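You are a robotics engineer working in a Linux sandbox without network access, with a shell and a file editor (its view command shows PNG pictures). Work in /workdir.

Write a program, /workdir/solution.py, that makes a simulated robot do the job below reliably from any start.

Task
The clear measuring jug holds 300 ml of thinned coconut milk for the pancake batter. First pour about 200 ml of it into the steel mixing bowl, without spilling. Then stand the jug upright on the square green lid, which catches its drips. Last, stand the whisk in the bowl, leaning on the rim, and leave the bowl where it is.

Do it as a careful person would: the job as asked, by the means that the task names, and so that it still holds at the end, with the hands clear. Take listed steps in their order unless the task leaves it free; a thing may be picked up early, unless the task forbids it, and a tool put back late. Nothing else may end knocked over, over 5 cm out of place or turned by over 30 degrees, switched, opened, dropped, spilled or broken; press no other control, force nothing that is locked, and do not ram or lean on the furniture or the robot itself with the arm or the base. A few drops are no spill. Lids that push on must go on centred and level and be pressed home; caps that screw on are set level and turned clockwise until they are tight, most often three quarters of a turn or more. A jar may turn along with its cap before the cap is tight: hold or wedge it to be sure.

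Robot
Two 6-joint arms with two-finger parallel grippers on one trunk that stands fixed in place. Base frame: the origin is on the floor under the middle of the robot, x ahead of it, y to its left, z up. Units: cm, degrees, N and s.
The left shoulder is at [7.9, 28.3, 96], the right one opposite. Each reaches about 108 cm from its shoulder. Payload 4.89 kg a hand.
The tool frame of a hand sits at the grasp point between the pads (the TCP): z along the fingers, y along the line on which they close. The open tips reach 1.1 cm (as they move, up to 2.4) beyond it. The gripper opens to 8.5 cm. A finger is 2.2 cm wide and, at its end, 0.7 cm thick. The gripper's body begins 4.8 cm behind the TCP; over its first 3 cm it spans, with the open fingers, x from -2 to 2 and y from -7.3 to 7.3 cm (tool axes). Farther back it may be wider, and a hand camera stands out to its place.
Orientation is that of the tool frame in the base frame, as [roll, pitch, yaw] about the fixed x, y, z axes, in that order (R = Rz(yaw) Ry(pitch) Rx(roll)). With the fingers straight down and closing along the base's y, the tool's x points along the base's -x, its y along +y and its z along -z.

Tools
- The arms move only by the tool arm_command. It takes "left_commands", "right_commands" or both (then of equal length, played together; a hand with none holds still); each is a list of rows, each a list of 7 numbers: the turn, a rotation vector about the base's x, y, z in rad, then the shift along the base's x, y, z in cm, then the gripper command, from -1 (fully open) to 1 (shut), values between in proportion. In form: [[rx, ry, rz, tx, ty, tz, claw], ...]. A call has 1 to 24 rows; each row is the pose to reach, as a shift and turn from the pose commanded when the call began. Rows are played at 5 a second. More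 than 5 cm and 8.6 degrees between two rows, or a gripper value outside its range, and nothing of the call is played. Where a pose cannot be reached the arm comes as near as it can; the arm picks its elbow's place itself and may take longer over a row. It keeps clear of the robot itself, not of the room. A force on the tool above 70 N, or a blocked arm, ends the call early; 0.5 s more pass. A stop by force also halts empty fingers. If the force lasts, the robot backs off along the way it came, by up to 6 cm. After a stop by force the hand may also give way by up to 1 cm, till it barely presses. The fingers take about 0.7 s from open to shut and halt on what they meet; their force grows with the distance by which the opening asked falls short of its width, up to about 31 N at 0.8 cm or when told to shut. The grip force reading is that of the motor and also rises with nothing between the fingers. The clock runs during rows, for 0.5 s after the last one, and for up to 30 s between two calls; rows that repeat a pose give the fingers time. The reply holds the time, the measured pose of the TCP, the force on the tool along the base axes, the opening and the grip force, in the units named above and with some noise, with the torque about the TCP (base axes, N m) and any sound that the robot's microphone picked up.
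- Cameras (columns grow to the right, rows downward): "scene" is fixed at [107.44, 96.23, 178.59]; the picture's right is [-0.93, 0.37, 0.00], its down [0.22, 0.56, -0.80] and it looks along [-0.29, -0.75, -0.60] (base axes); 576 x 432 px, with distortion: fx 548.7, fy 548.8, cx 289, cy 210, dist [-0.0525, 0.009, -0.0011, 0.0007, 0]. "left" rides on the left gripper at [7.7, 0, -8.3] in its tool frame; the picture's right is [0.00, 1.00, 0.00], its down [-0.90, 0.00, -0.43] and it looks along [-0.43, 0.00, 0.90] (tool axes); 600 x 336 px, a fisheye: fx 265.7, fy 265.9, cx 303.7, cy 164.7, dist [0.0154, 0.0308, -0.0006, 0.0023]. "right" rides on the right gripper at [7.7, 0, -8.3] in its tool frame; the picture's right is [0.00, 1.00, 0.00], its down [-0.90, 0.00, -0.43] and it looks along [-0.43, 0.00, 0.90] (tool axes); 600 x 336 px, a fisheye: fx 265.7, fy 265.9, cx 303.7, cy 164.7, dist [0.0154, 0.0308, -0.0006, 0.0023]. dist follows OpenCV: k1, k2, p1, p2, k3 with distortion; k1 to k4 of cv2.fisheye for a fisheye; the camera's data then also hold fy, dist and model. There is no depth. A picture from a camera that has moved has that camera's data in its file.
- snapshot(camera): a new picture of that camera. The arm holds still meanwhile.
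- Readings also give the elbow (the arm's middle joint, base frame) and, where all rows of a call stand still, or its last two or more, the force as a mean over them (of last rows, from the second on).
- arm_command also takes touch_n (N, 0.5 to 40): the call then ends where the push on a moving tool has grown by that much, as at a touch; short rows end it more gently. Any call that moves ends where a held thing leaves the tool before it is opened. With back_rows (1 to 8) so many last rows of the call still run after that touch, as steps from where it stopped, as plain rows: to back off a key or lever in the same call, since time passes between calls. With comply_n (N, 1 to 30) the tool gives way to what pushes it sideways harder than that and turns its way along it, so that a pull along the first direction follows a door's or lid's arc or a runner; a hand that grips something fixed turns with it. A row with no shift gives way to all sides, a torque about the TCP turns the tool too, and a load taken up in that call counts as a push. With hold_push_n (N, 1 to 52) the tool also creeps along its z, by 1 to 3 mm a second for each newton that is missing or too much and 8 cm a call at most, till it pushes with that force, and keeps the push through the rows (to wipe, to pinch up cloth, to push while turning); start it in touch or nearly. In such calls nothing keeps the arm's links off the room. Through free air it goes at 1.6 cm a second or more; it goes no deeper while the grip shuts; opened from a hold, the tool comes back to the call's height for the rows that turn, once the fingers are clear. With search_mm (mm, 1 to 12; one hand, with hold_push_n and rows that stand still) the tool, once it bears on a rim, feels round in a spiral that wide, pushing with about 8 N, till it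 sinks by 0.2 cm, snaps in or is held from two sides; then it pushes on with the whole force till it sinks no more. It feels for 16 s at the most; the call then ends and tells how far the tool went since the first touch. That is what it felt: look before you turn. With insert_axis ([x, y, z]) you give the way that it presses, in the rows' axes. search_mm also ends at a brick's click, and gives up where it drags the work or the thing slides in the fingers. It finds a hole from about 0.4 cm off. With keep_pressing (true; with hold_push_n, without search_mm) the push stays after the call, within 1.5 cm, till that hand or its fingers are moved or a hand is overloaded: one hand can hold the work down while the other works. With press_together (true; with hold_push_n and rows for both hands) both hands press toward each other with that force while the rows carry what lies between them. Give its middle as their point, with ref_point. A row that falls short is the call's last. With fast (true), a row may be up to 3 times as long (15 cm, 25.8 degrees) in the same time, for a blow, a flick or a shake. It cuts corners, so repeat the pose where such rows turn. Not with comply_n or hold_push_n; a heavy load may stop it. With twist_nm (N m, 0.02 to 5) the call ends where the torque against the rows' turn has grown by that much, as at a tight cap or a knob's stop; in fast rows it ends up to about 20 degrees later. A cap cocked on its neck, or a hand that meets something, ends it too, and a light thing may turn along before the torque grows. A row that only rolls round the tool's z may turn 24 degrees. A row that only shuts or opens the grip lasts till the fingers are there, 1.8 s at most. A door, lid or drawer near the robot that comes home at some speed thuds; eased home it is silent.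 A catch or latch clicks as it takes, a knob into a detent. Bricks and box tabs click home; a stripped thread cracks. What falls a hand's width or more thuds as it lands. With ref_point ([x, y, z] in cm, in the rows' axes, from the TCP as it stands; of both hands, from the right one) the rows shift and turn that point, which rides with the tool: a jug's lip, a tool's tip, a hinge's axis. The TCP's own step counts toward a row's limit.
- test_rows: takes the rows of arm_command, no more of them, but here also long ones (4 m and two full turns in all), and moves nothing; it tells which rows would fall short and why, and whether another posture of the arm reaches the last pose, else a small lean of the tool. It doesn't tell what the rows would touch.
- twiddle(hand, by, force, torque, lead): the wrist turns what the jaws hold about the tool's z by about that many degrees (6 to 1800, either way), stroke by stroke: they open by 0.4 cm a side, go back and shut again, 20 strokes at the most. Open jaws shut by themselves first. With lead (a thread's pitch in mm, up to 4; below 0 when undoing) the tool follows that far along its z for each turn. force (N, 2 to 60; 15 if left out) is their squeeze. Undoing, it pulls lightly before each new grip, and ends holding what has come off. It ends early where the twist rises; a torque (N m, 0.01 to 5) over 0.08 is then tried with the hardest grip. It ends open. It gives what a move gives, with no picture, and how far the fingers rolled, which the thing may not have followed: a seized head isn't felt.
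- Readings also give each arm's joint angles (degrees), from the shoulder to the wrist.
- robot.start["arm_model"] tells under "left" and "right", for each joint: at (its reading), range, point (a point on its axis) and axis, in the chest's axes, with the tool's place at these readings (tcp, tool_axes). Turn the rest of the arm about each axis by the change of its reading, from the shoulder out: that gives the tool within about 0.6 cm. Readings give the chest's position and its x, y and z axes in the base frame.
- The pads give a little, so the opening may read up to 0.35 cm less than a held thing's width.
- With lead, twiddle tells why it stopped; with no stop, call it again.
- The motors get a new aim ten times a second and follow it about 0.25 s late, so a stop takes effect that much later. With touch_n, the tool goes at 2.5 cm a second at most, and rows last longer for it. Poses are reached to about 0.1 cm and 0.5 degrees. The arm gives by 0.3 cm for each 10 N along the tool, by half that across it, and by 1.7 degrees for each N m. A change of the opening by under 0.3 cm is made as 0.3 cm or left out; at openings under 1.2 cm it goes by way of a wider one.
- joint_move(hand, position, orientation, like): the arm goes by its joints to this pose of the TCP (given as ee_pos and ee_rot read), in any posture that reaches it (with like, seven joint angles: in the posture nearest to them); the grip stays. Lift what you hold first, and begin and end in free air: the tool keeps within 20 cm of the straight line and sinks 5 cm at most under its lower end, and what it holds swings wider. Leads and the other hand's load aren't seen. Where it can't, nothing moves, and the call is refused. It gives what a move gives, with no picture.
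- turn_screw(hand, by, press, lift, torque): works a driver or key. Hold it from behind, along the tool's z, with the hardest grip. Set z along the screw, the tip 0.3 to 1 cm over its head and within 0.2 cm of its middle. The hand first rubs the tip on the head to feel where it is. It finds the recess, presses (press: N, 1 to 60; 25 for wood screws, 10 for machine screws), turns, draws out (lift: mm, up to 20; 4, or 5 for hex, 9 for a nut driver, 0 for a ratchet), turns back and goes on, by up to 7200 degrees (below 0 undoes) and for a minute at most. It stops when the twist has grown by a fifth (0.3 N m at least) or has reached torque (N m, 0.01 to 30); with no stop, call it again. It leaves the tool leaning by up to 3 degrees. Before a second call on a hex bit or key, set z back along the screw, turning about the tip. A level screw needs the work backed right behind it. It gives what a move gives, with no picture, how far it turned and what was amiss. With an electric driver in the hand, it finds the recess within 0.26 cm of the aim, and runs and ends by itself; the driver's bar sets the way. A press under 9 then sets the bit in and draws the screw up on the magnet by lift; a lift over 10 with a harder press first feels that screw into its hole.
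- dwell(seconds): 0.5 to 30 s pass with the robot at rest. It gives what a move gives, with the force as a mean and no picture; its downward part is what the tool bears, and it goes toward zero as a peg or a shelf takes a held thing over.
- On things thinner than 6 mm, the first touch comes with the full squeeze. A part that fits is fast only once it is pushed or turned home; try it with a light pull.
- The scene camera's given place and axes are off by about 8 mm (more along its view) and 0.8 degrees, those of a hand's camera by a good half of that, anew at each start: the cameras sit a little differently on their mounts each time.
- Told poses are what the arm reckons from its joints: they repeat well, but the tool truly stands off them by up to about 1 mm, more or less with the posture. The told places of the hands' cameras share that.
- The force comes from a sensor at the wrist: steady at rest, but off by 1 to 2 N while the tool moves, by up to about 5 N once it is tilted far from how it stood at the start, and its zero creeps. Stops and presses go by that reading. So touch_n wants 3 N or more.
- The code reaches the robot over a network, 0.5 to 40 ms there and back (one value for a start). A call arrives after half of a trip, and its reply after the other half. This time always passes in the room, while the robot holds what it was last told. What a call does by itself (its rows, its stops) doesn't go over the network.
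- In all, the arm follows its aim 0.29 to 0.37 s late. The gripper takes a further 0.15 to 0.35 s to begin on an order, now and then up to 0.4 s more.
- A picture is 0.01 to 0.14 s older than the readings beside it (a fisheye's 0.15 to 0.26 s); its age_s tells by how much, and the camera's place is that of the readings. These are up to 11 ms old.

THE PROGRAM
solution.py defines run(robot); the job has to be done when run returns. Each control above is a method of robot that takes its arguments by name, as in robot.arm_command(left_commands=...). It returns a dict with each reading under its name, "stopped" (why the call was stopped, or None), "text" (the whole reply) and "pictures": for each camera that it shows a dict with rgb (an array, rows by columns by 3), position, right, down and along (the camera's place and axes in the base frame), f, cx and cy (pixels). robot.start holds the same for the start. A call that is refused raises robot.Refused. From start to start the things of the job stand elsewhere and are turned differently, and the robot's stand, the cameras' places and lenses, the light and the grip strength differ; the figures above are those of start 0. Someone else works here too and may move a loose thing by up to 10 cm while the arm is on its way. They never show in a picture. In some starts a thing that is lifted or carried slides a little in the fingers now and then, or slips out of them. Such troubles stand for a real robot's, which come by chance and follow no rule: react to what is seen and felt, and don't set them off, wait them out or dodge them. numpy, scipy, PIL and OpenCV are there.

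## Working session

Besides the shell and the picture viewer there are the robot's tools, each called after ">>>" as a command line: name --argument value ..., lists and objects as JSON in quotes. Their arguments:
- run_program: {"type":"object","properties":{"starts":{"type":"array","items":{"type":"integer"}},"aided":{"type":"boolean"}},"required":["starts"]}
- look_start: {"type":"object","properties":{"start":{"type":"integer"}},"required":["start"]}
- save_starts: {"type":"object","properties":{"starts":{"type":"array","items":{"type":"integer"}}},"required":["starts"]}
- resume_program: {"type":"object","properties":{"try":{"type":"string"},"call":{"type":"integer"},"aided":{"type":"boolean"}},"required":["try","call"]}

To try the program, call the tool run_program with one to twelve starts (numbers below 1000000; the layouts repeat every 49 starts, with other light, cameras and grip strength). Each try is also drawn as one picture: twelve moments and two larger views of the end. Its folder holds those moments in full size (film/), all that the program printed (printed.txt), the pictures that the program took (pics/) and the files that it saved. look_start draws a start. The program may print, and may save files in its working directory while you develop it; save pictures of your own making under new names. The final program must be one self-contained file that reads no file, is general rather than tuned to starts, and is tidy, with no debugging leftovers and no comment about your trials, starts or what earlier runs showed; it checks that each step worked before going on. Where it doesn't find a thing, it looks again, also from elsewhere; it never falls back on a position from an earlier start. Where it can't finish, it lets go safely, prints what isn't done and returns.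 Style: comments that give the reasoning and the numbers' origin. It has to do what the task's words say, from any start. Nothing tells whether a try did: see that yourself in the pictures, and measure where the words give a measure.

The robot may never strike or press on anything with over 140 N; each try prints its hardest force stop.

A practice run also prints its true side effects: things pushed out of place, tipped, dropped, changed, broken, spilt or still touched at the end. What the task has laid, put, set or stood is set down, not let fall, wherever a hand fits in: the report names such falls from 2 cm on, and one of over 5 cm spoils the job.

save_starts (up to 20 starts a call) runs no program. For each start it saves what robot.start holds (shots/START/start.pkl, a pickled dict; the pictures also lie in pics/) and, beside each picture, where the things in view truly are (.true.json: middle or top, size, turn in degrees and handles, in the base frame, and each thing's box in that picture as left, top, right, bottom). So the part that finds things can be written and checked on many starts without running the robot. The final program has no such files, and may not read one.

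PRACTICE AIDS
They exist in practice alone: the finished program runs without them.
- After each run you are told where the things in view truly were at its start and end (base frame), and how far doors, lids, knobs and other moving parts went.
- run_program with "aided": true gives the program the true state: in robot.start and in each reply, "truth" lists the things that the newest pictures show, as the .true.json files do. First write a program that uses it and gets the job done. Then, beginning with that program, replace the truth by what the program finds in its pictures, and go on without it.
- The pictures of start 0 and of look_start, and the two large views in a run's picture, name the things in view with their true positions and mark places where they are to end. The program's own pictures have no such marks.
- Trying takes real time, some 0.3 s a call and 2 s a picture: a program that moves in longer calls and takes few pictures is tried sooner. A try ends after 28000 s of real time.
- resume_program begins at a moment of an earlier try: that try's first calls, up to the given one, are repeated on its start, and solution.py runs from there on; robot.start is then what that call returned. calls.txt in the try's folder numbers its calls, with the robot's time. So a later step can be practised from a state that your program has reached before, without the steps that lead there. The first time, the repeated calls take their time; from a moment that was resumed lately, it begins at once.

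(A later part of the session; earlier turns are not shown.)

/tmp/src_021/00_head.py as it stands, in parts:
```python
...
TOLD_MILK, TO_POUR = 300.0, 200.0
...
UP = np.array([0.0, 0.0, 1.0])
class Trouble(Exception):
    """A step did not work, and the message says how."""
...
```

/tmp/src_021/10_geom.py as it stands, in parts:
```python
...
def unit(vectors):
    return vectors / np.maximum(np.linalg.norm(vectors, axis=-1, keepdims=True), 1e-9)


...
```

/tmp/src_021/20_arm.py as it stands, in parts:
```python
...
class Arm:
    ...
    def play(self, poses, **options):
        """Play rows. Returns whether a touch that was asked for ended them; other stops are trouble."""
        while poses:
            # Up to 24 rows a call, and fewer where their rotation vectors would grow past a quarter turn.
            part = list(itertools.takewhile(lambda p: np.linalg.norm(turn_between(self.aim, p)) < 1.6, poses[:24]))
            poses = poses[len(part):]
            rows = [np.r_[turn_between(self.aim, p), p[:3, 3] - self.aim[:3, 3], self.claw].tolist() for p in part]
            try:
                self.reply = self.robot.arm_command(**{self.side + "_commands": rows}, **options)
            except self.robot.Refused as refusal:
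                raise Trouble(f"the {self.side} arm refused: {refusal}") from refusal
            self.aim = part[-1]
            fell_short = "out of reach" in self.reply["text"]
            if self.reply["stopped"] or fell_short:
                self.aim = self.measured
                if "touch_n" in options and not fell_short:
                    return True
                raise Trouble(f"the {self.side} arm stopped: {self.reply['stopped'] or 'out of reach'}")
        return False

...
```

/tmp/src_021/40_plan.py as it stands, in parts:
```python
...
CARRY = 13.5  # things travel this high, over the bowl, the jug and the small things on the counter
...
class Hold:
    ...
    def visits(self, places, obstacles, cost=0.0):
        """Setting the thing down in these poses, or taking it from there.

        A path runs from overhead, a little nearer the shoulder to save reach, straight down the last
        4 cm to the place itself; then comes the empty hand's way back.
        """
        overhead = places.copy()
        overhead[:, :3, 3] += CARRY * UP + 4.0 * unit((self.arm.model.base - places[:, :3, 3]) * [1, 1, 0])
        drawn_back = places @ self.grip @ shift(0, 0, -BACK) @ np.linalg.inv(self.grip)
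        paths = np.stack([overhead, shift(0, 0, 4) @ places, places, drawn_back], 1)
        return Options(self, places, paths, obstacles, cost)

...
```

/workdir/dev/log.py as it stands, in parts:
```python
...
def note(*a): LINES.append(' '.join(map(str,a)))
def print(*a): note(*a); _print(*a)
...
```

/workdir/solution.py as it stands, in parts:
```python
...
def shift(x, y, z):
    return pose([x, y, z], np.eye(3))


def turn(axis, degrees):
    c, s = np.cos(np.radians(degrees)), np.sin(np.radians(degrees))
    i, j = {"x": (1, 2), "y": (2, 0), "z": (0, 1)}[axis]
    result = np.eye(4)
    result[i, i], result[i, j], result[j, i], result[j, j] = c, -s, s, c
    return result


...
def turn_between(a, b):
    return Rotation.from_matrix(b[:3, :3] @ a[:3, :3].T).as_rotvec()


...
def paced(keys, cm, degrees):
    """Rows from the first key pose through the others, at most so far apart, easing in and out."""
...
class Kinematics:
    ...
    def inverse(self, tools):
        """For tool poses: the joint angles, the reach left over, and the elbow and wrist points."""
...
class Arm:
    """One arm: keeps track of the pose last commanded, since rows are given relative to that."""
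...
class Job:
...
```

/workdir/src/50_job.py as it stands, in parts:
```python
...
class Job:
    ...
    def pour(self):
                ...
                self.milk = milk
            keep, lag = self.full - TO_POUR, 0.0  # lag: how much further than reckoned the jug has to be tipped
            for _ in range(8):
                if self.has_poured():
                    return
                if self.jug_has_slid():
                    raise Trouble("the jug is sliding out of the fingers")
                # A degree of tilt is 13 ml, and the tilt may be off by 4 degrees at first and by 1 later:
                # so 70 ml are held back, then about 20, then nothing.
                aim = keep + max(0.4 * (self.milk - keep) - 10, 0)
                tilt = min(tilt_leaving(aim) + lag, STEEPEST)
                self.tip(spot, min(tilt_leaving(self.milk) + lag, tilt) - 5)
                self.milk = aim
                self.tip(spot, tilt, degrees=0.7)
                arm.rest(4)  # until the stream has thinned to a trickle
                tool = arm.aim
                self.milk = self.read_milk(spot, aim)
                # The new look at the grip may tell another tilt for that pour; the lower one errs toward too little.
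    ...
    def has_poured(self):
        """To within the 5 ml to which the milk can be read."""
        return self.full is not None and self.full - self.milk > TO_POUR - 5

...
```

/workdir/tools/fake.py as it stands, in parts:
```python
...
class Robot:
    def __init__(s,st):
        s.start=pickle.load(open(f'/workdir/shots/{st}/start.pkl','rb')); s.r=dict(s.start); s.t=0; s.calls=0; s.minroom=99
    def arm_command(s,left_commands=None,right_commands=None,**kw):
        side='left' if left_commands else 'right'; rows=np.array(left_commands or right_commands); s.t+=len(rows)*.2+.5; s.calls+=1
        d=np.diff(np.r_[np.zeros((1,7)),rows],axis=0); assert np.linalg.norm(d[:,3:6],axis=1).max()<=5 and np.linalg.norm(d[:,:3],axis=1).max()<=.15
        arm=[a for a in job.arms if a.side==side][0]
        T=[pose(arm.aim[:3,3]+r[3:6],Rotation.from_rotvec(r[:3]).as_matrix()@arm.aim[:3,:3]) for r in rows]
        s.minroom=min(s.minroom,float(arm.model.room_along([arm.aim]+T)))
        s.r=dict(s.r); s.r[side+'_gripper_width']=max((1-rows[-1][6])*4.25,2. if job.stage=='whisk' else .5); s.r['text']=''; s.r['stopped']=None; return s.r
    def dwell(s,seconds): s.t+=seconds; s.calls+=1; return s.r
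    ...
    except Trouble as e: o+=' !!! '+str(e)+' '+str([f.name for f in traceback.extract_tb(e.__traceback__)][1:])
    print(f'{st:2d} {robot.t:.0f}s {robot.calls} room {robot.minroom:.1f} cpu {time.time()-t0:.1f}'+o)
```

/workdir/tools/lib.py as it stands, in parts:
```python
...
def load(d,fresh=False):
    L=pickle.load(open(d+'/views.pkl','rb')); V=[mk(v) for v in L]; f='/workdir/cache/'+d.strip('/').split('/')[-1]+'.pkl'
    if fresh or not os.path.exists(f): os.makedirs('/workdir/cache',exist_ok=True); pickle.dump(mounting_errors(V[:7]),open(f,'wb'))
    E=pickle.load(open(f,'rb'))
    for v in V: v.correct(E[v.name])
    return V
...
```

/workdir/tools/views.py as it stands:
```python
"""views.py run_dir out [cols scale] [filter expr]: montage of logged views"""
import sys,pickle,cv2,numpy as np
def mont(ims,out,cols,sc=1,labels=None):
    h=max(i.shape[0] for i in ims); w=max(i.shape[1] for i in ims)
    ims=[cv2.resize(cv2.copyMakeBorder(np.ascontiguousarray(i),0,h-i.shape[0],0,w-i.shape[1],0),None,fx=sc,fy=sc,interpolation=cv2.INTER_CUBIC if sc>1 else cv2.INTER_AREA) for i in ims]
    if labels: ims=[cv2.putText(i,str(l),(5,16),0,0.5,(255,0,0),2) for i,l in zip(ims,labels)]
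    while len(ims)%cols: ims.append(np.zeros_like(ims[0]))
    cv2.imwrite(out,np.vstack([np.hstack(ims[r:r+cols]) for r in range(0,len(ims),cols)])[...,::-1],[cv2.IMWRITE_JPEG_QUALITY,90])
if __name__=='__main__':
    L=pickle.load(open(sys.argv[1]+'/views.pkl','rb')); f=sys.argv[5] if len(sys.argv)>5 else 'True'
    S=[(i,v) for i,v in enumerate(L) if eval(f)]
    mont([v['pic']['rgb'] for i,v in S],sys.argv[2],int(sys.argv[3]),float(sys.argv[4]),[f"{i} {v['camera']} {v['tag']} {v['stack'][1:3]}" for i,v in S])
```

```bash
cd /workdir; cut -c1-130 runs/024_start64/log.txt | grep -v "see \(bowl\|lid\|stacked lid\)"; echo; cut -c1-130 runs/024_start68/log.txt | grep -v "see \(bowl\|lid\|stacked lid\)" | tail -32
```

```text
  24 see jug v0+7 0.54 err [ 0.05  0.11 -0.05] h+2 tilt 0.0/0 310ml
  24 see jug v0+7 0.54 err [ 0.05  0.1  -0.05] h+3 tilt 0.0/0 310ml
  24 see whisk v0+7 0.43 err [-0.86 -0.11  0.  ] h+2 tilt 0.0/0
  30 see jug v7+3 0.45 err [ 0.01  0.07 -0.05] h+1 tilt 0.0/0 310ml
  30 see jug v7+3 0.42 err [-0.35  0.69 -0.05] h+68 tilt 0.0/0 307ml
  37 held jug v10 0.45 err [-0.14  0.02  0.33] h+2 tilt 6.5/8 was 0.0 slid 2.3 w0.55 289ml exp 300 F [-0.2, 0.3, -5.1]
Trouble: the jug does not sit well in the fingers.
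  42 held jug v11 0.60 err [-0.16 -0.05  0.2 ] h+2 tilt 0.4/2 was 0.0 slid 2.4 w0.55 311ml exp 300 F [-0.2, -0.6, -4.6]
   stop 44 stopped in row 6 (left hand): the force on the tool changed by as much [-0.1, -0.3, -2.8] [-0.8, -0.6, -0.3]
  73 see jug v12+7 0.54 err [-0.02  0.18 -0.05] h+1 tilt 0.0/0 308ml
  73 see jug v12+7 0.54 err [-0.01  0.18 -0.05] h+1 tilt 0.0/0 309ml
  73 see whisk v12+7 0.44 err [-0.89 -0.1   0.  ] h+2 tilt 0.0/0
  79 see jug v19+3 0.45 err [-0.03  0.15 -0.05] h+0 tilt 0.0/0 310ml
  79 see jug v19+3 0.41 err [-0.39  0.78 -0.05] h+69 tilt 0.0/0 305ml
  86 held jug v22 0.64 err [-0.13  0.1   0.14] h+2 tilt 1.0/0 was 0.0 slid -0.2 w0.55 313ml exp 300 F [0.0, -0.1, -5.1]
  92 held jug v23 0.64 err [ 0.37  0.19 -0.29] h+2 tilt 3.4/1 was 0.0 slid 0.7 w0.55 286ml exp 300 F [0.2, 0.3, -4.3]
   stop 94 stopped in row 9 (left hand): the force on the tool changed by as much [0.5, -0.2, -2.9] [-0.9, -0.8, 0.0]
  100 see jug v24+3 0.45 err [-0.01  0.17 -0.05] h+1 tilt 0.0/0 306ml
  100 see jug v24+3 0.45 err [ 0.01  0.14 -0.05] h-2 tilt 0.0/0 302ml
  107 see jug v27+3 0.44 err [-0.05  0.05 -0.05] h-1 tilt 0.0/0 312ml
  107 see jug v27+3 0.44 err [-0.06  0.06 -0.05] h-2 tilt 0.0/0 310ml
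  114 held jug v30 0.62 err [-0.06  0.09  0.04] h-0 tilt 1.1/0 was 0.0 slid -0.1 w0.59 287ml exp 300 F [-1.2, -0.9, -5.1]
  126 tipped jug v34 0.60 err [-0.19  0.24  0.13] h-0 tilt 43.7/44 was 42.0 slid 0.0 w0.53 278ml exp 300 F [-0.5, -0.7, -4.4]
  pour at 60.9
  133 tipped jug v35 0.60 err [-0.09  0.17 -0.11] h-1 tilt 41.9/43 was 42.0 slid 0.2 w0.48 175ml exp 170 F [-0.1, -0.2, -3.4]
  pour at 64.8
  140 tipped jug v36 0.57 err [-0.15  0.09  0.11] h-2 tilt 43.6/44 was 42.0 slid -0.0 w0.44 107ml exp 120 F [-0.5, -0.7, -3.1]
  pour at 65.4
  147 tipped jug v37 0.61 err [-0.11  0.11 -0.04] h-3 tilt 41.3/42 was 42.0 slid 0.2 w0.44 109ml exp 100 F [0.4, -0.6, -2.8]
  pour at 65.5
  154 tipped jug v38 0.59 err [-0.11  0.14 -0.09] h-3 tilt 42.1/43 was 42.0 slid 0.1 w0.44 100ml exp 100 F [0.4, 0.4, -3.3]
LEFT BY READING 100.3 full 300
Trouble: the left arm stopped: out of reach.
  163 held jug v39 0.59 err [ 0.01 -0.08  0.17] h-1 tilt 5.0/5 was 0.0 slid 0.3 w0.4 85ml exp 100 F [-0.9, -0.4, -3.0]
   stop 165 stopped in row 7 (left hand): the force on the tool changed by as much [-0.7, -0.3, -1.9] [-1.6, -1.0, 0.3]
  193 see jug v40+7 0.52 err [ 0.15  0.07 -0.05] h+1 tilt 0.0/0 91ml
  193 see jug v40+7 0.52 err [ 0.15  0.06 -0.05] h+0 tilt 0.0/0 92ml
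  193 see whisk v40+7 0.44 err [-0.86 -0.16  0.  ] h+2 tilt 0.0/0
  199 see jug v47+3 0.41 err [ 0.02  0.05 -0.05] h-1 tilt 0.0/0 97ml
  199 see jug v47+3 0.42 err [-0.18  1.09 -0.05] h+110 tilt 0.0/0 101ml
  206 held jug v50 0.65 err [-0.09  0.09 -0.02] h-1 tilt 1.0/1 was 0.0 slid -0.1 w0.55 112ml exp 100 F [-0.3, -0.8, -3.0]
  217 held jug v54 0.62 err [-0.1   0.16  0.05] h-1 tilt 1.8/2 was 0.0 slid 0.0 w0.53 108ml exp 100 F [-0.1, 0.2, -2.5]
   stop 219 stopped in row 8 (left hand): the force on the tool changed by as much [0.4, -0.4, -1.5] [-1.1, -1.5, 0.2]
  225 see stacked jug v55+3 0.52 err [ 0.07  0.09 -0.18] h-1 tilt 1.9/0 96ml
  234 see whisk v58+3 0.45 err [-1.06 -0.27  0.  ] h+2 tilt 0.0/0
  234 see whisk v58+3 0.43 err [-0.17  0.22  0.  ] h+4 tilt 0.0/0
   stop 240 stopped in row 5 (left hand): the held thing left the tool; the comman [-0.4, -0.6, -0.6] [-0.9, -1.1, 0.4]
Trouble: the left arm stopped: stopped in row 5 (left hand): the held thing left the tool; the commanded pose is now the measured 
  267 see stacked jug v61+7 0.56 err [ 0.05 -0.01 -0.09] h+1 tilt 1.0/0 94ml
  267 see stacked jug v61+7 0.56 err [0.06 0.   0.  ] h+1 tilt 1.1/0 89ml
  267 see whisk v61+7 0.46 err [-0.43  0.37  0.1 ] h-1 tilt 0.0/36
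  275 see whisk v68+3 0.45 err [-0.83  0.28  0.1 ] h-1 tilt 0.0/36
  275 see whisk v68+3 0.48 err [-0.25  0.47  0.1 ] h-1 tilt 0.0/36
   stop 292 stopped in row 2 (left hand): the held thing left the tool; the comman [1.1, 0.5, 0.8] [-0.9, -1.9, -0.2]
  298 see leaning whisk v74+3 0.35 err [ 0.55 -0.78 -0.11] h+5 tilt 39.9/49
Done, with 200 ml poured.
time None cpu 99 calls 298

  137 see jug v26+7 0.31 err [ 0.07  0.09 -0.05] h+2 tilt 0.0/0 103ml
  137 see jug v26+7 0.31 err [ 0.09  0.09 -0.05] h+1 tilt 0.0/0 107ml
  145 see jug v33+3 0.22 NO err [ 0.01 -0.17 -0.05] h+0 tilt 0.0/0 48ml
  145 see jug v33+3 0.22 NO err [ 0.02 -0.18 -0.05] h+0 tilt 0.0/0 43ml
  170 see jug v36+7 0.29 NO err [-0.04  0.16 -0.05] h+2 tilt 0.0/0 51ml
  170 see jug v36+7 0.22 NO err [ 0.06  0.28 -0.05] h-55 tilt 0.0/0 61ml
  170 see jug v36+7 0.23 NO err [ 1.07 -0.16 -0.05] h-177 tilt 0.0/0 63ml
  170 see whisk v36+7 0.54 err [ 0.02 -0.17  0.  ] h+1 tilt 0.0/0
  195 see jug v43+7 0.30 err [ 0.26  0.09 -0.05] h+0 tilt 0.0/0 107ml
  195 see jug v43+7 0.30 err [ 0.27  0.09 -0.05] h+0 tilt 0.0/0 107ml
  205 held jug v50 0.48 err [ 0.02 -0.06  0.09] h+1 tilt 0.5/1 was 0.0 slid -0.2 w0.55 96ml exp 94 F [0.6, 0.8, -0.6]
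  216 held jug v54 0.50 err [-0.05  0.01 -0.12] h+0 tilt 0.6/1 was 0.0 slid -0.1 w0.55 106ml exp 94 F [0.3, 0.0, -0.5]
   stop 218 stopped in row 8 (right hand): the force on the tool changed by as muc [0.4, 0.2, -1.4] [0.7, 0.0, 0.7]
  224 see stacked jug v55+3 0.28 NO err [ 0.04  0.01 -0.12] h+1 tilt 1.7/0 100ml
  249 see stacked jug v58+7 0.27 NO err [ 0.31  0.4  -0.31] h-41 tilt 0.7/0 99ml
  249 see stacked jug v58+7 0.29 NO err [ 0.67  0.48 -0.35] h-80 tilt 0.6/0 101ml
  249 see stacked jug v58+7 0.25 NO err [ 0.93 -0.7  -0.34] h+130 tilt 0.7/0 99ml
  249 see whisk v58+7 0.52 err [-0.02 -0.18  0.  ] h+1 tilt 0.0/0
  274 see stacked jug v65+7 0.33 err [ 0.12  0.15 -0.15] h+1 tilt 0.3/0 100ml
  274 see stacked jug v65+7 0.33 err [ 0.13  0.17 -0.08] h+2 tilt 0.2/0 97ml
  281 see whisk v72+3 0.45 err [ 0.06 -0.16  0.  ] h+2 tilt 0.0/0
  281 see whisk v72+3 0.39 err [ 0.12 -1.03  0.  ] h+2 tilt 0.0/0
   stop 287 stopped in row 5 (left hand): the held thing left the tool; the comman [-0.4, 0.4, -0.7] [2.8, 3.4, 0.3]
Trouble: the left arm stopped: stopped in row 5 (left hand): the held thing left the tool; the commanded pose is now the measured 
  313 see stacked jug v75+7 0.32 err [ 0.03  0.01 -0.27] h+3 tilt 0.5/0 98ml
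  313 see stacked jug v75+7 0.32 err [ 0.06  0.03 -0.2 ] h+3 tilt 0.6/0 95ml
  313 see whisk v75+7 0.51 err [ 0.22 -0.03  0.  ] h+3 tilt 0.0/0
  320 see whisk v82+3 0.47 err [ 0.04 -0.11  0.  ] h+2 tilt 0.0/0
  320 see whisk v82+3 0.46 err [ 0.03 -0.13  0.  ] h+2 tilt 0.0/0
  342 see leaning whisk v88+3 0.38 err [-0.01  0.    0.07] h+4 tilt 43.7/39
Done, with 206 ml poured.
time None cpu 123 calls 342
```

```bash
cd /workdir; sed -n 232,298p runs/024_start64/calls.txt | tr '\n' ';' | cut -c1-2500; echo; python3 - <<'E'
exec(open('/workdir/tools/lib.py').read())
d='runs/024_start64'; V=load(d)
for i in (58,61,68,71,72,73,74,75,76): print(i,V[i].name,V[i].log['call'],V[i].opening,V[i].log['truth'].get('whisk'))
mont([V[i].picture['rgb'] for i in (58,68,71,72,73,74,75,76)],'v/a.jpg',3,1,(58,68,71,72,73,74,75,76))
E
for f in runs/02[0134]_*; do g=$f/log.txt; [ -f $g ] || g=$f/printed.txt; echo -n "${f: -2}: "; grep -o "\(held\|tipped\).* slid [-0-9.]*" $g | awk '{printf "%s ", $NF}'; echo; done
```

```text
232 401.8 s snapshot;233 401.8 s snapshot;234 401.8 s snapshot;235 403.9 s arm_command;236 408.1 s arm_command;237 409.9 s arm_command;238 411.3 s arm_command;239 412.3 s dwell;240 413.8 s arm_command;241 414.8 s dwell;242 418.4 s arm_command;243 420.0 s arm_command;244 422.2 s arm_command;245 425.2 s arm_command;246 426.2 s dwell;247 426.2 s snapshot;248 428.9 s arm_command;249 429.9 s dwell;250 429.9 s snapshot;251 433.0 s arm_command;252 434.8 s arm_command;253 435.8 s dwell;254 435.8 s snapshot;255 439.2 s arm_command;256 440.9 s arm_command;257 443.7 s arm_command;258 444.7 s dwell;259 444.7 s snapshot;260 447.3 s arm_command;261 448.3 s dwell;262 448.3 s snapshot;263 451.4 s arm_command;264 453.2 s arm_command;265 454.2 s dwell;266 454.2 s snapshot;267 454.2 s snapshot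;268 470.4 s arm_command;269 473.4 s arm_command;270 476.4 s arm_command;271 479.2 s arm_command;272 480.2 s dwell;273 480.2 s snapshot;274 480.3 s snapshot;275 480.3 s snapshot;276 482.4 s arm_command;277 486.4 s arm_command;278 488.6 s arm_command;279 490.0 s arm_command;280 491.0 s dwell;281 492.6 s arm_command;282 496.1 s arm_command;283 497.5 s arm_command;284 498.5 s dwell;285 498.5 s snapshot;286 498.6 s snapshot;287 498.6 s snapshot;288 500.2 s arm_command;289 501.8 s arm_command;290 502.8 s dwell;291 504.0 s arm_command;292 504.5 s arm_command;293 506.4 s arm_command;294 508.2 s arm_command;295 509.2 s dwell;296 509.2 s snapshot;297 509.2 s snapshot;298 509.2 s snapshot;

58 left 232 4.49 {'name': 'whisk', 'centre': [66.8, -2.0, 82.7], 'size': [28.9, 5.6, 5.3], 'yaw': 10.0, 'tilt': 0, 'foot_top_z': [80.0, 85.3], 'handles': [[59.0, -3.7, 81.4]]}
61 right 247 8.51 {'name': 'whisk', 'centre': [64.3, -2.1, 82.6], 'size': [28.9, 5.6, 5.3], 'yaw': 9.0, 'tilt': 36, 'foot_top_z': [78.7, 86.5], 'handles': [[56.3, -2.8, 81.4]]}
68 left 273 4.51 {'name': 'whisk', 'centre': [64.3, -2.1, 82.6], 'size': [28.9, 5.6, 5.3], 'yaw': 9.0, 'tilt': 36, 'foot_top_z': [78.7, 86.5], 'handles': [[56.3, -2.8, 81.4]]}
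71 left 285 2.05 {'name': 'whisk', 'centre': [87.1, 33.6, 102.9], 'size': [28.9, 5.6, 5.3], 'yaw': 108.0, 'tilt': 53, 'foot_top_z': [90.7, 115.0], 'handles': [[88.6, 26.9, 107.1]]}
72 right 286 8.51 {'name': 'whisk', 'centre': [87.1, 33.6, 102.9], 'size': [28.9, 5.6, 5.3], 'yaw': 108.0, 'tilt': 53, 'foot_top_z': [90.7, 115.0], 'handles': [[88.6, 26.9, 107.1]]}
73 scene 287 None {'name': 'whisk', 'centre': [87.1, 33.6, 102.9], 'size': [28.9, 5.6, 5.3], 'yaw': 108.0, 'tilt': 53, 'foot_top_z': [90.7, 115.0], 'handles': [[88.6, 26.9, 107.1]]}
74 left 296 4.49 {'name': 'whisk', 'centre': [89.6, 33.4, 90.3], 'size': [28.9, 5.6, 5.3], 'yaw': 94.0, 'tilt': 49, 'foot_top_z': [80.6, 100.0], 'handles': [[91.1, 25.9, 93.1]]}
75 right 297 8.51 {'name': 'whisk', 'centre': [89.6, 33.4, 90.3], 'size': [28.9, 5.6, 5.3], 'yaw': 94.0, 'tilt': 49, 'foot_top_z': [80.6, 100.0], 'handles': [[91.1, 25.9, 93.1]]}
76 scene 298 None {'name': 'whisk', 'centre': [89.6, 33.4, 90.3], 'size': [28.9, 5.6, 5.3], 'yaw': 94.0, 'tilt': 49, 'foot_top_z': [80.6, 100.0], 'handles': [[91.1, 25.9, 93.1]]}
34: 0.0 -0.0 -0.2 -0.1 -0.2 0.1 
43: -0.2 0.0 0.2 -0.0 0.1 0.0 -0.0 0.4 
50: 0.6 1.2 1.4 1.3 1.3 2.1 
55: 0.1 0.2 0.1 0.3 0.2 0.3 1.0 
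61: -0.1 0.3 -0.0 0.1 -0.1 0.1 0.1 -0.0 
62: 0.8 0.1 1.2 1.2 1.3 1.1 1.4 
66: 0.3 -0.3 1.1 0.4 0.1 -0.2 0.0 
71: -0.2 -0.2 0.1 -0.0 -0.1 -0.1 -0.1 0.0 
76: 0.1 0.2 0.3 0.1 0.2 0.1 0.3 
80: -0.3 0.2 0.1 0.2 0.2 -0.2 0.2 
84: 0.2 0.7 0.1 0.4 0.6 0.5 0.5 
87: -0.0 0.0 -0.0 0.3 0.1 0.2 0.2 0.2 
90: -0.0 0.4 0.5 0.4 
97: 2.7 2.9 0.5 0.2 0.4 0.3 1.1 
90: -0.1 -0.6 -0.3 -0.2 -0.4 -0.5 
55: -0.2 0.1 0.2 0.0 0.2 0.1 0.1 
57: -0.1 1.2 1.3 1.2 1.1 1.1 0.4 -0.1 
59: 0.2 0.3 0.2 0.3 0.3 
64: 2.3 2.4 -0.2 0.7 -0.1 0.0 0.2 -0.0 0.2 0.1 0.3 -0.1 0.0 
68: -0.2 -0.6 -0.4 0.4 0.2 0.2 -0.2 -0.1 
71: -0.2 -0.2 -0.0 0.1 -0.1 -0.1 -0.0 -0.1 -0.1 -0.3 -0.0 
73: 0.1 0.2 0.0 -0.3 -0.2 -0.3 -0.4 -0.3 -0.2 0.1 0.1 0.4 0.0 -0.0 
97: 0.6 1.5 1.8 1.7 1.8 
```

View /workdir/v/a.jpg

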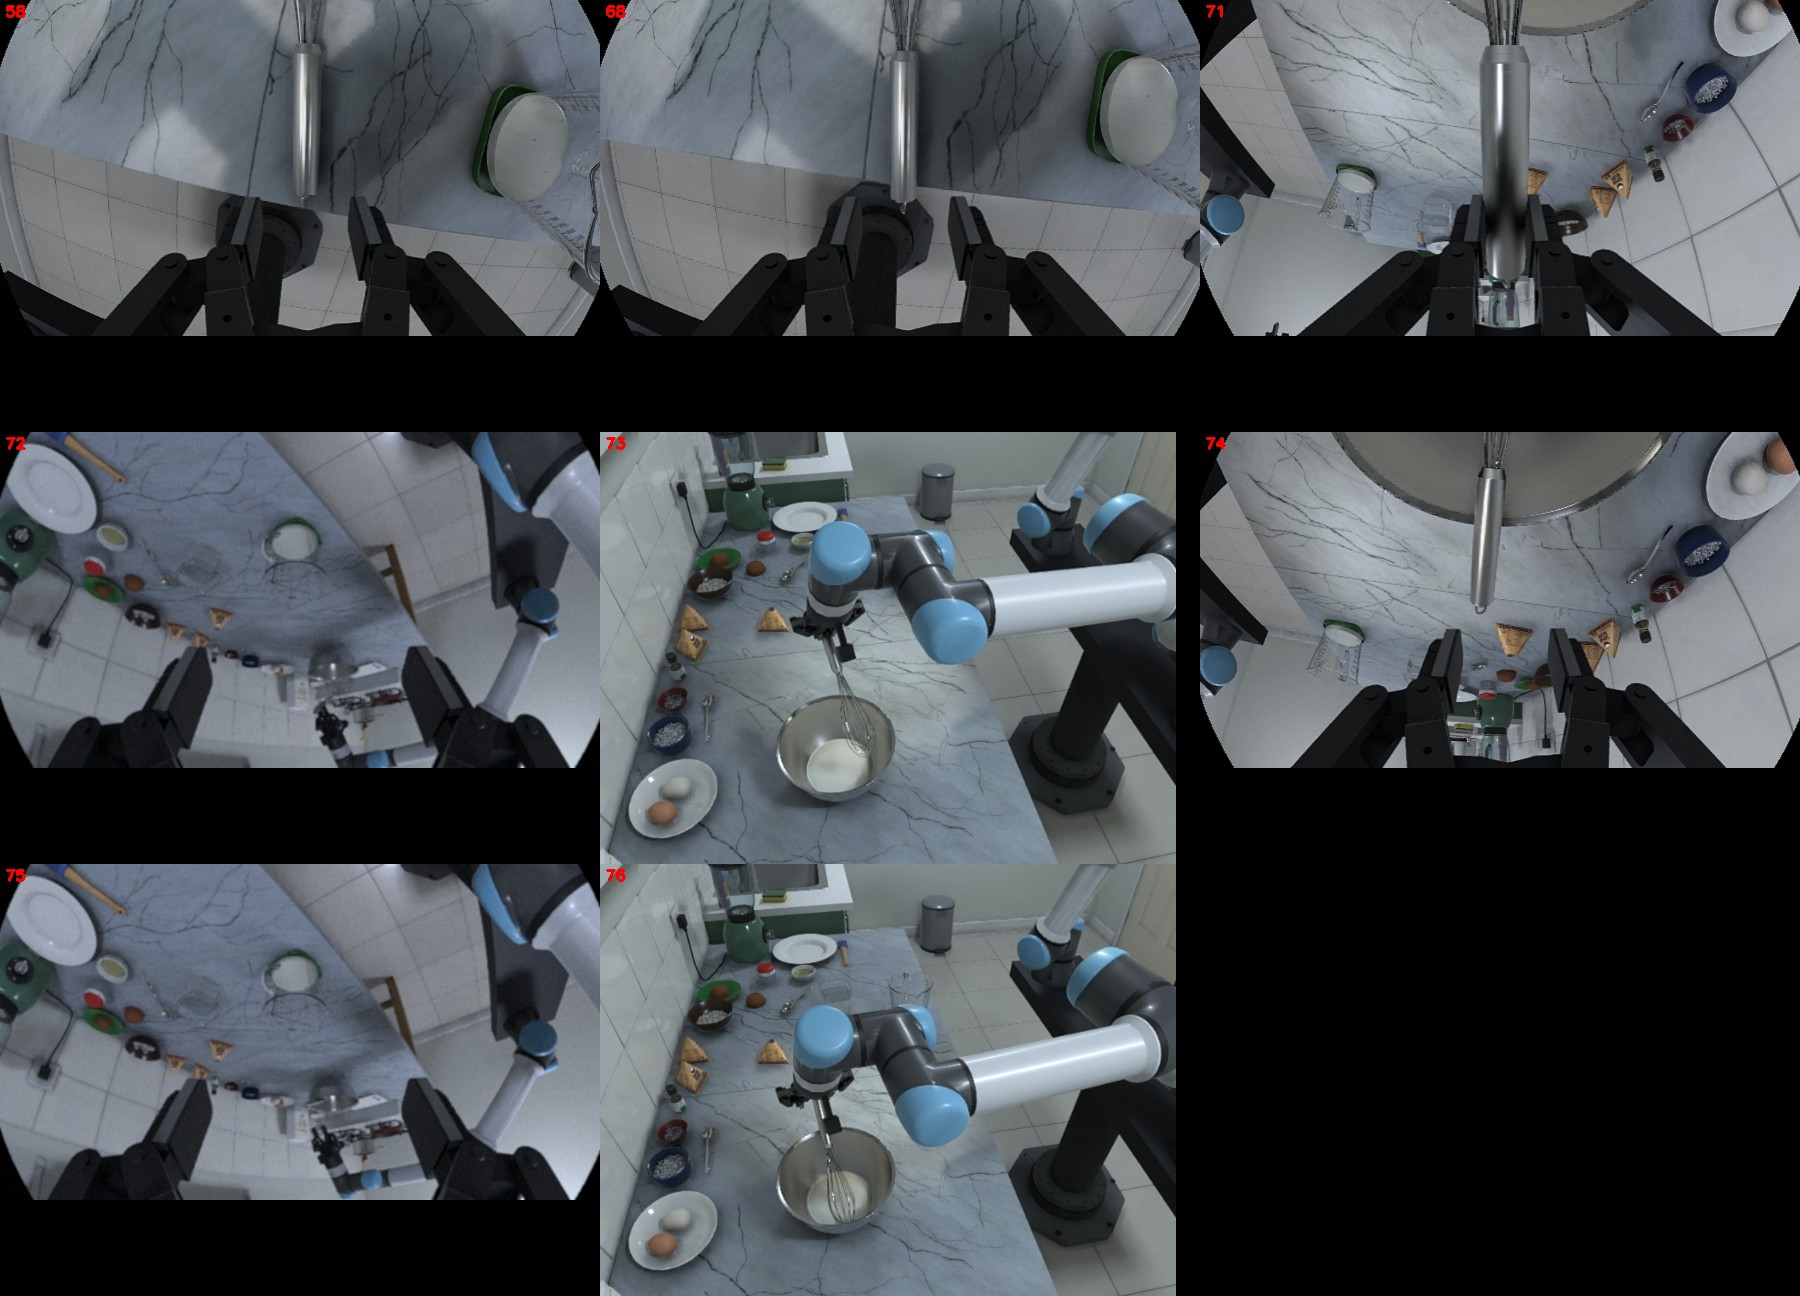

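```bash
cd /workdir; cat src/*.py > solution.py; cat >> solution.py <<'E'

def run(robot):
    arm=Arm(robot,'left'); start=arm.aim
    def go(ps):
        rows=[np.r_[turn_between(arm.aim,p),p[:3,3]-arm.aim[:3,3],-1].tolist() for p in ps]
        arm.reply=robot.arm_command(left_commands=rows); arm.aim=ps[-1]
        print(round(float(arm.model.inverse(arm.aim)[1]),2),(arm.measured-arm.aim)[:3,3].round(2),arm.reply['stopped'],'|',arm.reply['text'][:420].split('left_ee_pos')[0])
    x=brentq(lambda x:arm.model.inverse(shift(x,0,0)@start)[1],0,60)
    go(paced([arm.aim,shift(x-3,0,0)@start],4,5))
    for d in (-.5,0,.7):
        go(paced([arm.aim,shift(x+d,0,0)@start],1,5)); go([shift(-3,0,0)@arm.aim])
    go(paced([arm.aim,shift(x+1,0,0)@start,shift(x-3,0,0)@start],1,5)); go([shift(-1,0,0)@arm.aim])
E
```

```text
(no output)
```

>>> run_program --starts '[0]' --aided true

```text
start 0: the program ran to its end; ended at 15 s after 9 calls; force stops 0; side effects: none; picture: runs/025_start0/film.png
truly, at the start (base frame, cm): measuring jug middle [87.0, -11.2, 86.3], turned 40.0 degrees; steel mixing bowl middle [93.0, 20.5, 85.7], turned 114.0 degrees; green tub lid middle [55.8, -13.3, 80.5], turned -90.0 degrees; whisk middle [57.8, 12.6, 82.7], turned -87.0 degrees; mixing bowl top [93.0, 20.5, 80.4], turned 114.0 degrees
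truly, at the end (base frame, cm): measuring jug middle [87.0, -11.2, 86.3], turned 40.0 degrees; steel mixing bowl middle [93.0, 20.5, 85.7], turned 114.0 degrees; green tub lid middle [55.8, -13.3, 80.5], turned -90.0 degrees; whisk middle [57.8, 12.6, 82.7], turned -87.0 degrees; mixing bowl top [93.0, 20.5, 80.4], turned 114.0 degrees
2.53 [ 0.   -0.03  0.02] None | time: 2.5

0.42 [-0.07 -0.03 -0.01] None | time: 3.9

2.95 [ 0.06 -0.01 -0.09] None | time: 5.7

0.0 [-0.02  0.03 -0.02] None | time: 8.2

2.53 [0.03 0.   0.04] None | time: 9.1

-0.6 [-0.55  0.03 -0.03] None | time: 10.8

1.95 [-0.59  0.01 -0.05] None | time: 11.7

2.53 [-0.57  0.   -0.07] None | time: 14.2

3.37 [-0.57  0.03 -0.04] None | time: 15.0
```

```bash
cd /workdir; python3 - <<'E'
def sub(p,a,b):
    s=open(p).read(); assert s.count(a)==1,(p,a,s.count(a)); open(p,'w').write(s.replace(a,b))
sub('src/20_arm.py','''            fell_short = "out of reach" in self.reply["text"]
            if self.reply["stopped"] or fell_short:
                self.aim = self.measured
                if "touch_n" in options and not fell_short:
                    return True
                raise Trouble(f"the {self.side} arm stopped: {self.reply['stopped'] or 'out of reach'}")
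''','''            stopped = self.reply["stopped"]
            if stopped or "out of reach" in self.reply["text"]:
                self.aim = self.measured  # the robot goes on from where it got to
                if stopped and "touch_n" in options:
                    return True
                if stopped or np.linalg.norm((part[-1] - self.aim)[:3, 3]) > 1:
                    raise Trouble(f"the {self.side} arm stopped: {stopped or 'out of reach'}")
''')
sub('src/40_plan.py','''        A path runs from overhead, a little nearer the shoulder to save reach, straight down the last
        4 cm to the place itself; then comes the empty hand's way back.
        """
        overhead = places.copy()
        overhead[:, :3, 3] += CARRY * UP + 4.0 * unit((self.arm.model.base - places[:, :3, 3]) * [1, 1, 0])
''','''        A path runs from overhead straight down the last 4 cm to the place itself; then comes the empty
        hand's way back. Far out, overhead is a little nearer the shoulder, to save reach. Near by it
        isn't: what slips out there would fall toward the counter's edge.
        """
        inward = (self.arm.model.base - places[:, :3, 3]) * [1, 1, 0]
        nearer = np.interp(np.linalg.norm(inward, axis=1, keepdims=True), [66, 76], [0, 4])
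        overhead = places.copy()
        overhead[:, :3, 3] += CARRY * UP + nearer * unit(inward)
''')
sub('src/50_job.py','''                # so 70 ml are held back, then about 20, then nothing.
                aim = keep + max(0.4 * (self.milk - keep) - 10, 0)''','''                # so 70 ml are held back, then about 20. The last step is made large enough for the milk to run.
                aim = keep + max(0.4 * (self.milk - keep) - 10, -3)''')
sub('src/50_job.py','''        """To within the 5 ml to which the milk can be read."""
        return self.full is not None and self.full - self.milk > TO_POUR - 5''','''        """Less than 8 ml more can't be poured on purpose: that is little over half a degree of tilt."""
        return self.full is not None and self.full - self.milk > TO_POUR - 8''')
s=open('tools/fake.py').read()
s=s.replace("        s.r=dict(s.r); s.r[side","        if job.held: s.minx=min([s.minx]+[(t@np.linalg.inv(job.hold.grip))[0,3] for t in T])\n        s.r=dict(s.r); s.r[side").replace("s.minroom=99","s.minroom=99; s.minx=999").replace("cpu {time","edge {robot.minx-min(t[0,3] for t in TRUE.values()):.0f} cpu {time")
open('tools/fake.py','w').write(s)
E
export OMP_NUM_THREADS=1; python3 tools/fake.py 0 0 > /tmp/o1 & python3 tools/fake.py 1 0.3 > /tmp/o2; wait; cut -c1-150 /tmp/o1; grep -c . /tmp/o2; grep '!!!' /tmp/o2
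```

```text
 0 180s 111 room 2.6 edge -10 cpu 3.9 | jug R 5.6 q6 -155 ->q6 -127 5cm -26 | jug L 3.9 q6 155 ->q6 148 26cm -15 | whisk L 4.3 q6 105 ->q6 3 44cm -93
 1 146s 88 room 1.6 edge 0 cpu 1.9 | jug L 4.0 q6 87 ->q6 -167 32cm 76 | whisk L 3.6 q6 115 ->q6 3 36cm -67
 2 177s 110 room 2.5 edge -1 cpu 3.9 | jug R 4.7 q6 -124 ->q6 23 16cm -154 | jug L 4.9 q6 -145 ->q6 -158 27cm -30 | whisk L 4.5 q6 -78 ->q6 -84 29cm 2
 3 140s 87 room 1.5 edge 0 cpu 2.0 | jug L 3.0 q6 85 ->q6 -159 22cm 100 | whisk L 5.1 q6 -90 ->q6 -50 36cm 45
 4 137s 86 room 3.6 edge -2 cpu 1.8 | jug L 4.4 q6 96 ->q6 117 39cm -6 | whisk L 4.5 q6 -87 ->q6 -80 32cm 37
 5 157s 93 room 1.2 edge -15 cpu 1.8 | jug L 2.5 q6 -131 ->q6 -161 32cm -46 | whisk L 3.7 q6 -108 ->q6 -83 29cm 57
 6 163s 103 room 1.7 edge -2 cpu 3.4 | jug L 5.5 q6 155 ->q6 53 5cm -89 | jug L 4.1 q6 160 ->q6 102 59cm -90 | whisk L 6.0 q6 -25 ->q6 -27 51cm 38
 7 136s 85 room 1.7 edge 0 cpu 2.0 | jug L 5.6 q6 135 ->q6 149 52cm -18 | whisk L 2.7 q6 125 ->q6 64 49cm -44
 8 156s 92 room 1.3 edge -10 cpu 2.1 | jug L 3.0 q6 -111 ->q6 162 32cm -102 | whisk L 6.0 q6 145 ->q6 151 56cm 42
 9 140s 87 room 1.6 edge -0 cpu 2.0 | jug L 2.7 q6 -127 ->q6 -152 40cm -50 | whisk L 4.5 q6 -47 ->q6 -47 43cm 27
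10 140s 87 room 1.3 edge 0 cpu 2.0 | jug L 1.4 q6 -168 ->q6 -162 20cm -6 | whisk L 6.6 q6 -59 ->q6 -56 29cm 33
11 178s 111 room 1.0 edge -3 cpu 4.0 | jug R 4.5 q6 115 ->q6 135 10cm -14 | jug L 3.7 q6 -154 ->q6 -156 21cm -15 | whisk L 1.0 q6 -83 ->q6 -15 34cm 74
12 182s 111 room 0.6 edge 0 cpu 3.7 | jug R 5.6 q6 155 ->q6 57 0cm 86 | jug L 0.6 q6 125 ->q6 132 36cm -15 | whisk L 5.0 q6 85 ->q6 79 44cm 8
13 174s 110 room 1.3 edge 0 cpu 3.3 | jug R 4.4 q6 28 ->q6 102 5cm -63 | jug L 2.5 q6 -160 ->q6 -162 21cm -15 | whisk L 2.4 q6 -86 ->q6 -74 26cm 26
14 182s 112 room 3.8 edge -3 cpu 3.6 | jug R 6.0 q6 154 ->q6 22 16cm 126 | jug L 5.4 q6 82 ->q6 116 20cm 15 | whisk L 4.5 q6 -140 ->q6 -131 19cm 38
15 164s 104 room 1.8 edge -3 cpu 3.3 | jug L 3.9 q6 154 ->q6 102 10cm -44 | jug L 3.5 q6 -146 ->q6 -147 44cm -30 | whisk L 4.5 q6 -138 ->q6 -80 41cm 9
16 139s 87 room 1.4 edge -2 cpu 1.8 | jug L 1.4 q6 168 ->q6 127 46cm -66 | whisk L 4.5 q6 2 ->q6 84 39cm 114
17 140s 87 room 1.9 edge -2 cpu 1.7 | jug L 2.5 q6 -135 ->q6 -124 28cm -6 | whisk L 7.7 q6 1 ->q6 6 31cm 33
18 150s 90 room 1.3 edge 0 cpu 1.8 | jug L 4.7 q6 -120 ->q6 163 33cm -94 | whisk L 6.1 q6 116 ->q6 41 51cm -45
19 135s 85 room 2.0 edge -2 cpu 1.8 | jug L 2.5 q6 82 ->q6 138 36cm 26 | whisk L 6.1 q6 -63 ->q6 -69 28cm 7
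20 138s 85 room 3.1 edge -2 cpu 1.8 | jug L 6.6 q6 122 ->q6 146 28cm 6 | whisk L 4.5 q6 104 ->q6 77 42cm -17
21 157s 92 room 0.9 edge -3 cpu 1.8 | jug L 4.7 q6 -154 ->q6 163 28cm -60 | whisk L 3.7 q6 70 ->q6 150 39cm 74
22 177s 109 room 3.3 edge -3 cpu 3.5 | jug R 5.9 q6 -154 ->q6 -99 5cm -46 | jug L 4.2 q6 -155 ->q6 -153 26cm -15 | whisk L 3.3 q6 -51 ->q6 -25 39cm 39
23 154s 92 room 2.5 edge -4 cpu 1.8 | jug L 3.6 q6 -151 ->q6 147 44cm -88 | whisk L 4.7 q6 -59 ->q6 -42 44cm 33
24 140s 86 room 1.2 edge 0 cpu 1.8 | jug L 2.7 q6 60 ->q6 -167 37cm 96 | whisk L 6.5 q6 -107 ->q6 -86 47cm 59
25 134s 86 room 1.8 edge -1 cpu 1.8 | jug L 5.5 q6 82 ->q6 112 24cm 9 | whisk L 5.1 q6 124 ->q6 121 44cm 14
26 151s 91 room 1.6 edge 0 cpu 1.8 | jug L 4.9 q6 -144 ->q6 -162 35cm -40 | whisk L 8.6 q6 104 ->q6 110 52cm 29
27 184s 113 room 1.2 edge -3 cpu 3.5 | jug R 6.1 q6 153 ->q6 57 16cm 94 | jug L 3.1 q6 -154 ->q6 -164 32cm -30 | whisk L 2.2 q6 107 ->q6 2 30cm -64
28 142s 88 room 2.5 edge -1 cpu 1.7 | jug L 3.1 q6 -163 ->q6 -78 29cm 56 | whisk L 6.6 q6 -65 ->q6 -60 35cm 42
29 140s 86 room 1.9 edge -12 cpu 1.4 | jug L 3.7 q6 156 ->q6 125 25cm -40 | whisk L 4.3 q6 -60 ->q6 -66 31cm 18
30 180s 109 room 1.5 edge 0 cpu 4.4 | jug R 4.0 q6 14 ->q6 101 0cm -80 | jug L 2.9 q6 157 ->q6 125 27cm -45 | whisk L 3.0 q6 67 ->q6 63 51cm 13
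31 166s 104 room 1.9 edge -3 cpu 3.6 | jug L 3.6 q6 145 ->q6 82 10cm -48 | jug L 2.0 q6 -160 ->q6 -146 44cm -15 | whisk L 8.1 q6 -24 ->q6 -24 35cm 16
32 158s 92 room 2.6 edge -1 cpu 1.8 | jug L 3.1 q6 -163 ->q6 145 23cm -64 | whisk L 5.3 q6 -79 ->q6 -63 50cm 48
33 137s 86 room 3.3 edge -2 cpu 1.2 | jug L 7.6 q6 118 ->q6 153 36cm 8 | whisk L 3.7 q6 -47 ->q6 -48 29cm 26
34 132s 85 room 4.8 edge 0 cpu 1.2 | jug L 8.0 q6 85 ->q6 104 32cm -6 | whisk L 5.1 q6 94 ->q6 97 29cm 5
35 174s 108 room 1.7 edge -3 cpu 3.3 | jug L 2.4 q6 144 ->q6 89 5cm -48 | jug L 3.2 q6 -161 ->q6 -160 26cm -15 | whisk L 4.8 q6 50 ->q6 141 25cm 69
36 189s 114 room 1.7 edge -17 cpu 4.2 | jug R 4.4 q6 143 ->q6 97 16cm 52 | jug L 2.5 q6 -161 ->q6 140 28cm -75 | whisk L 6.3 q6 -50 ->q6 -42 32cm 23
37 134s 84 room 2.0 edge -2 cpu 2.1 | jug L 2.6 q6 92 ->q6 126 21cm 18 | whisk L 6.7 q6 20 ->q6 15 47cm 22
38 178s 109 room 0.7 edge -10 cpu 3.6 | jug L 4.3 q6 -156 ->q6 -135 0cm 20 | jug L 2.9 q6 151 ->q6 162 43cm -15 | whisk L 0.7 q6 -60 ->q6 -18 36cm 59
39 135s 85 room 1.6 edge -0 cpu 2.1 | jug L 5.7 q6 125 ->q6 129 26cm -12 | whisk L 2.6 q6 -45 ->q6 -55 36cm 16
40 135s 85 room 1.9 edge -2 cpu 2.1 | jug L 2.6 q6 137 ->q6 144 23cm -8 | whisk L 2.9 q6 126 ->q6 58 39cm -54
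41 145s 89 room 2.3 edge -8 cpu 2.1 | jug L 3.2 q6 -123 ->q6 121 60cm -146 | whisk L 4.5 q6 -63 ->q6 -69 40cm 31
42 176s 110 room 3.2 edge -1 cpu 4.4 | jug R 6.2 q6 122 ->q6 146 0cm -24 | jug L 4.8 q6 -142 ->q6 -157 25cm -30 | whisk L 6.5 q6 -92 ->q6 -68 36cm 47
43 187s 110 room 0.0 edge -11 cpu 4.0 | jug L 2.0 q6 -164 ->q6 -134 5cm 32 | jug L 1.8 q6 121 ->q6 115 44cm -30 | whisk L 0.2 q6 114 ->q6 -3 33cm -83
44 135s 85 room 4.2 edge 0 cpu 2.2 | jug L 7.9 q6 123 ->q6 150 30cm 6 | whisk L 8.6 q6 79 ->q6 73 30cm -9
45 136s 86 room 1.6 edge -2 cpu 2.2 | jug L 4.9 q6 96 ->q6 122 33cm 2 | whisk L 2.2 q6 -94 ->q6 -71 34cm 50
46 180s 110 room 1.8 edge 0 cpu 4.0 | jug R 8.6 q6 134 ->q6 23 0cm 98 | jug R 1.8 q6 -115 ->q6 -160 37cm 15 | whisk L 6.8 q6 -87 ->q6 -84 29cm 37
47 137s 85 room 1.8 edge -2 cpu 1.9 | jug L 2.1 q6 166 ->q6 143 40cm -46 | whisk L 2.8 q6 104 ->q6 53 38cm -43
48 136s 85 room 3.3 edge -2 cpu 1.1 | jug L 4.0 q6 127 ->q6 110 44cm -44 | whisk L 4.5 q6 -41 ->q6 -46 41cm 17
49
```

```bash
cd /workdir; cat > dev/shove.py <<'E'

# the belief about a thing is falsified once just before the arm goes there, as if it had been moved
SHOVED=set()
def shove(s,name,tag):
    if tag in SHOVED: return
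    SHOVED.add(tag); rng=np.random.default_rng([int(abs(s.eyes.robot.start['left_ee_pos'][0])*100),len(SHOVED),7])
    a=rng.uniform(0,6.28); d=rng.choice([2,3,5,7,10]); P=s.place[name]
    s.place[name]=shift(d*np.cos(a),d*np.sin(a),0)@P@turn('z',rng.uniform(-15,15)); note('SHOVE',name,d,round(np.degrees(a)))
_fetch,_over,_whisk=Job.fetch_jug,Job.come_over,Job.stand_whisk
def fetch(s,onward): shove(s,'jug','a'); return _fetch(s,onward)
def over(s,name,*a,**k): shove(s,name,name+s.held); return _over(s,name,*a,**k)
def whisk(s): shove(s,'whisk','d'); return _whisk(s)
Job.fetch_jug,Job.come_over,Job.stand_whisk=fetch,over,whisk
E
cat src/*.py dev/log.py dev/shove.py > solution.py
```

```text
(no output)
```

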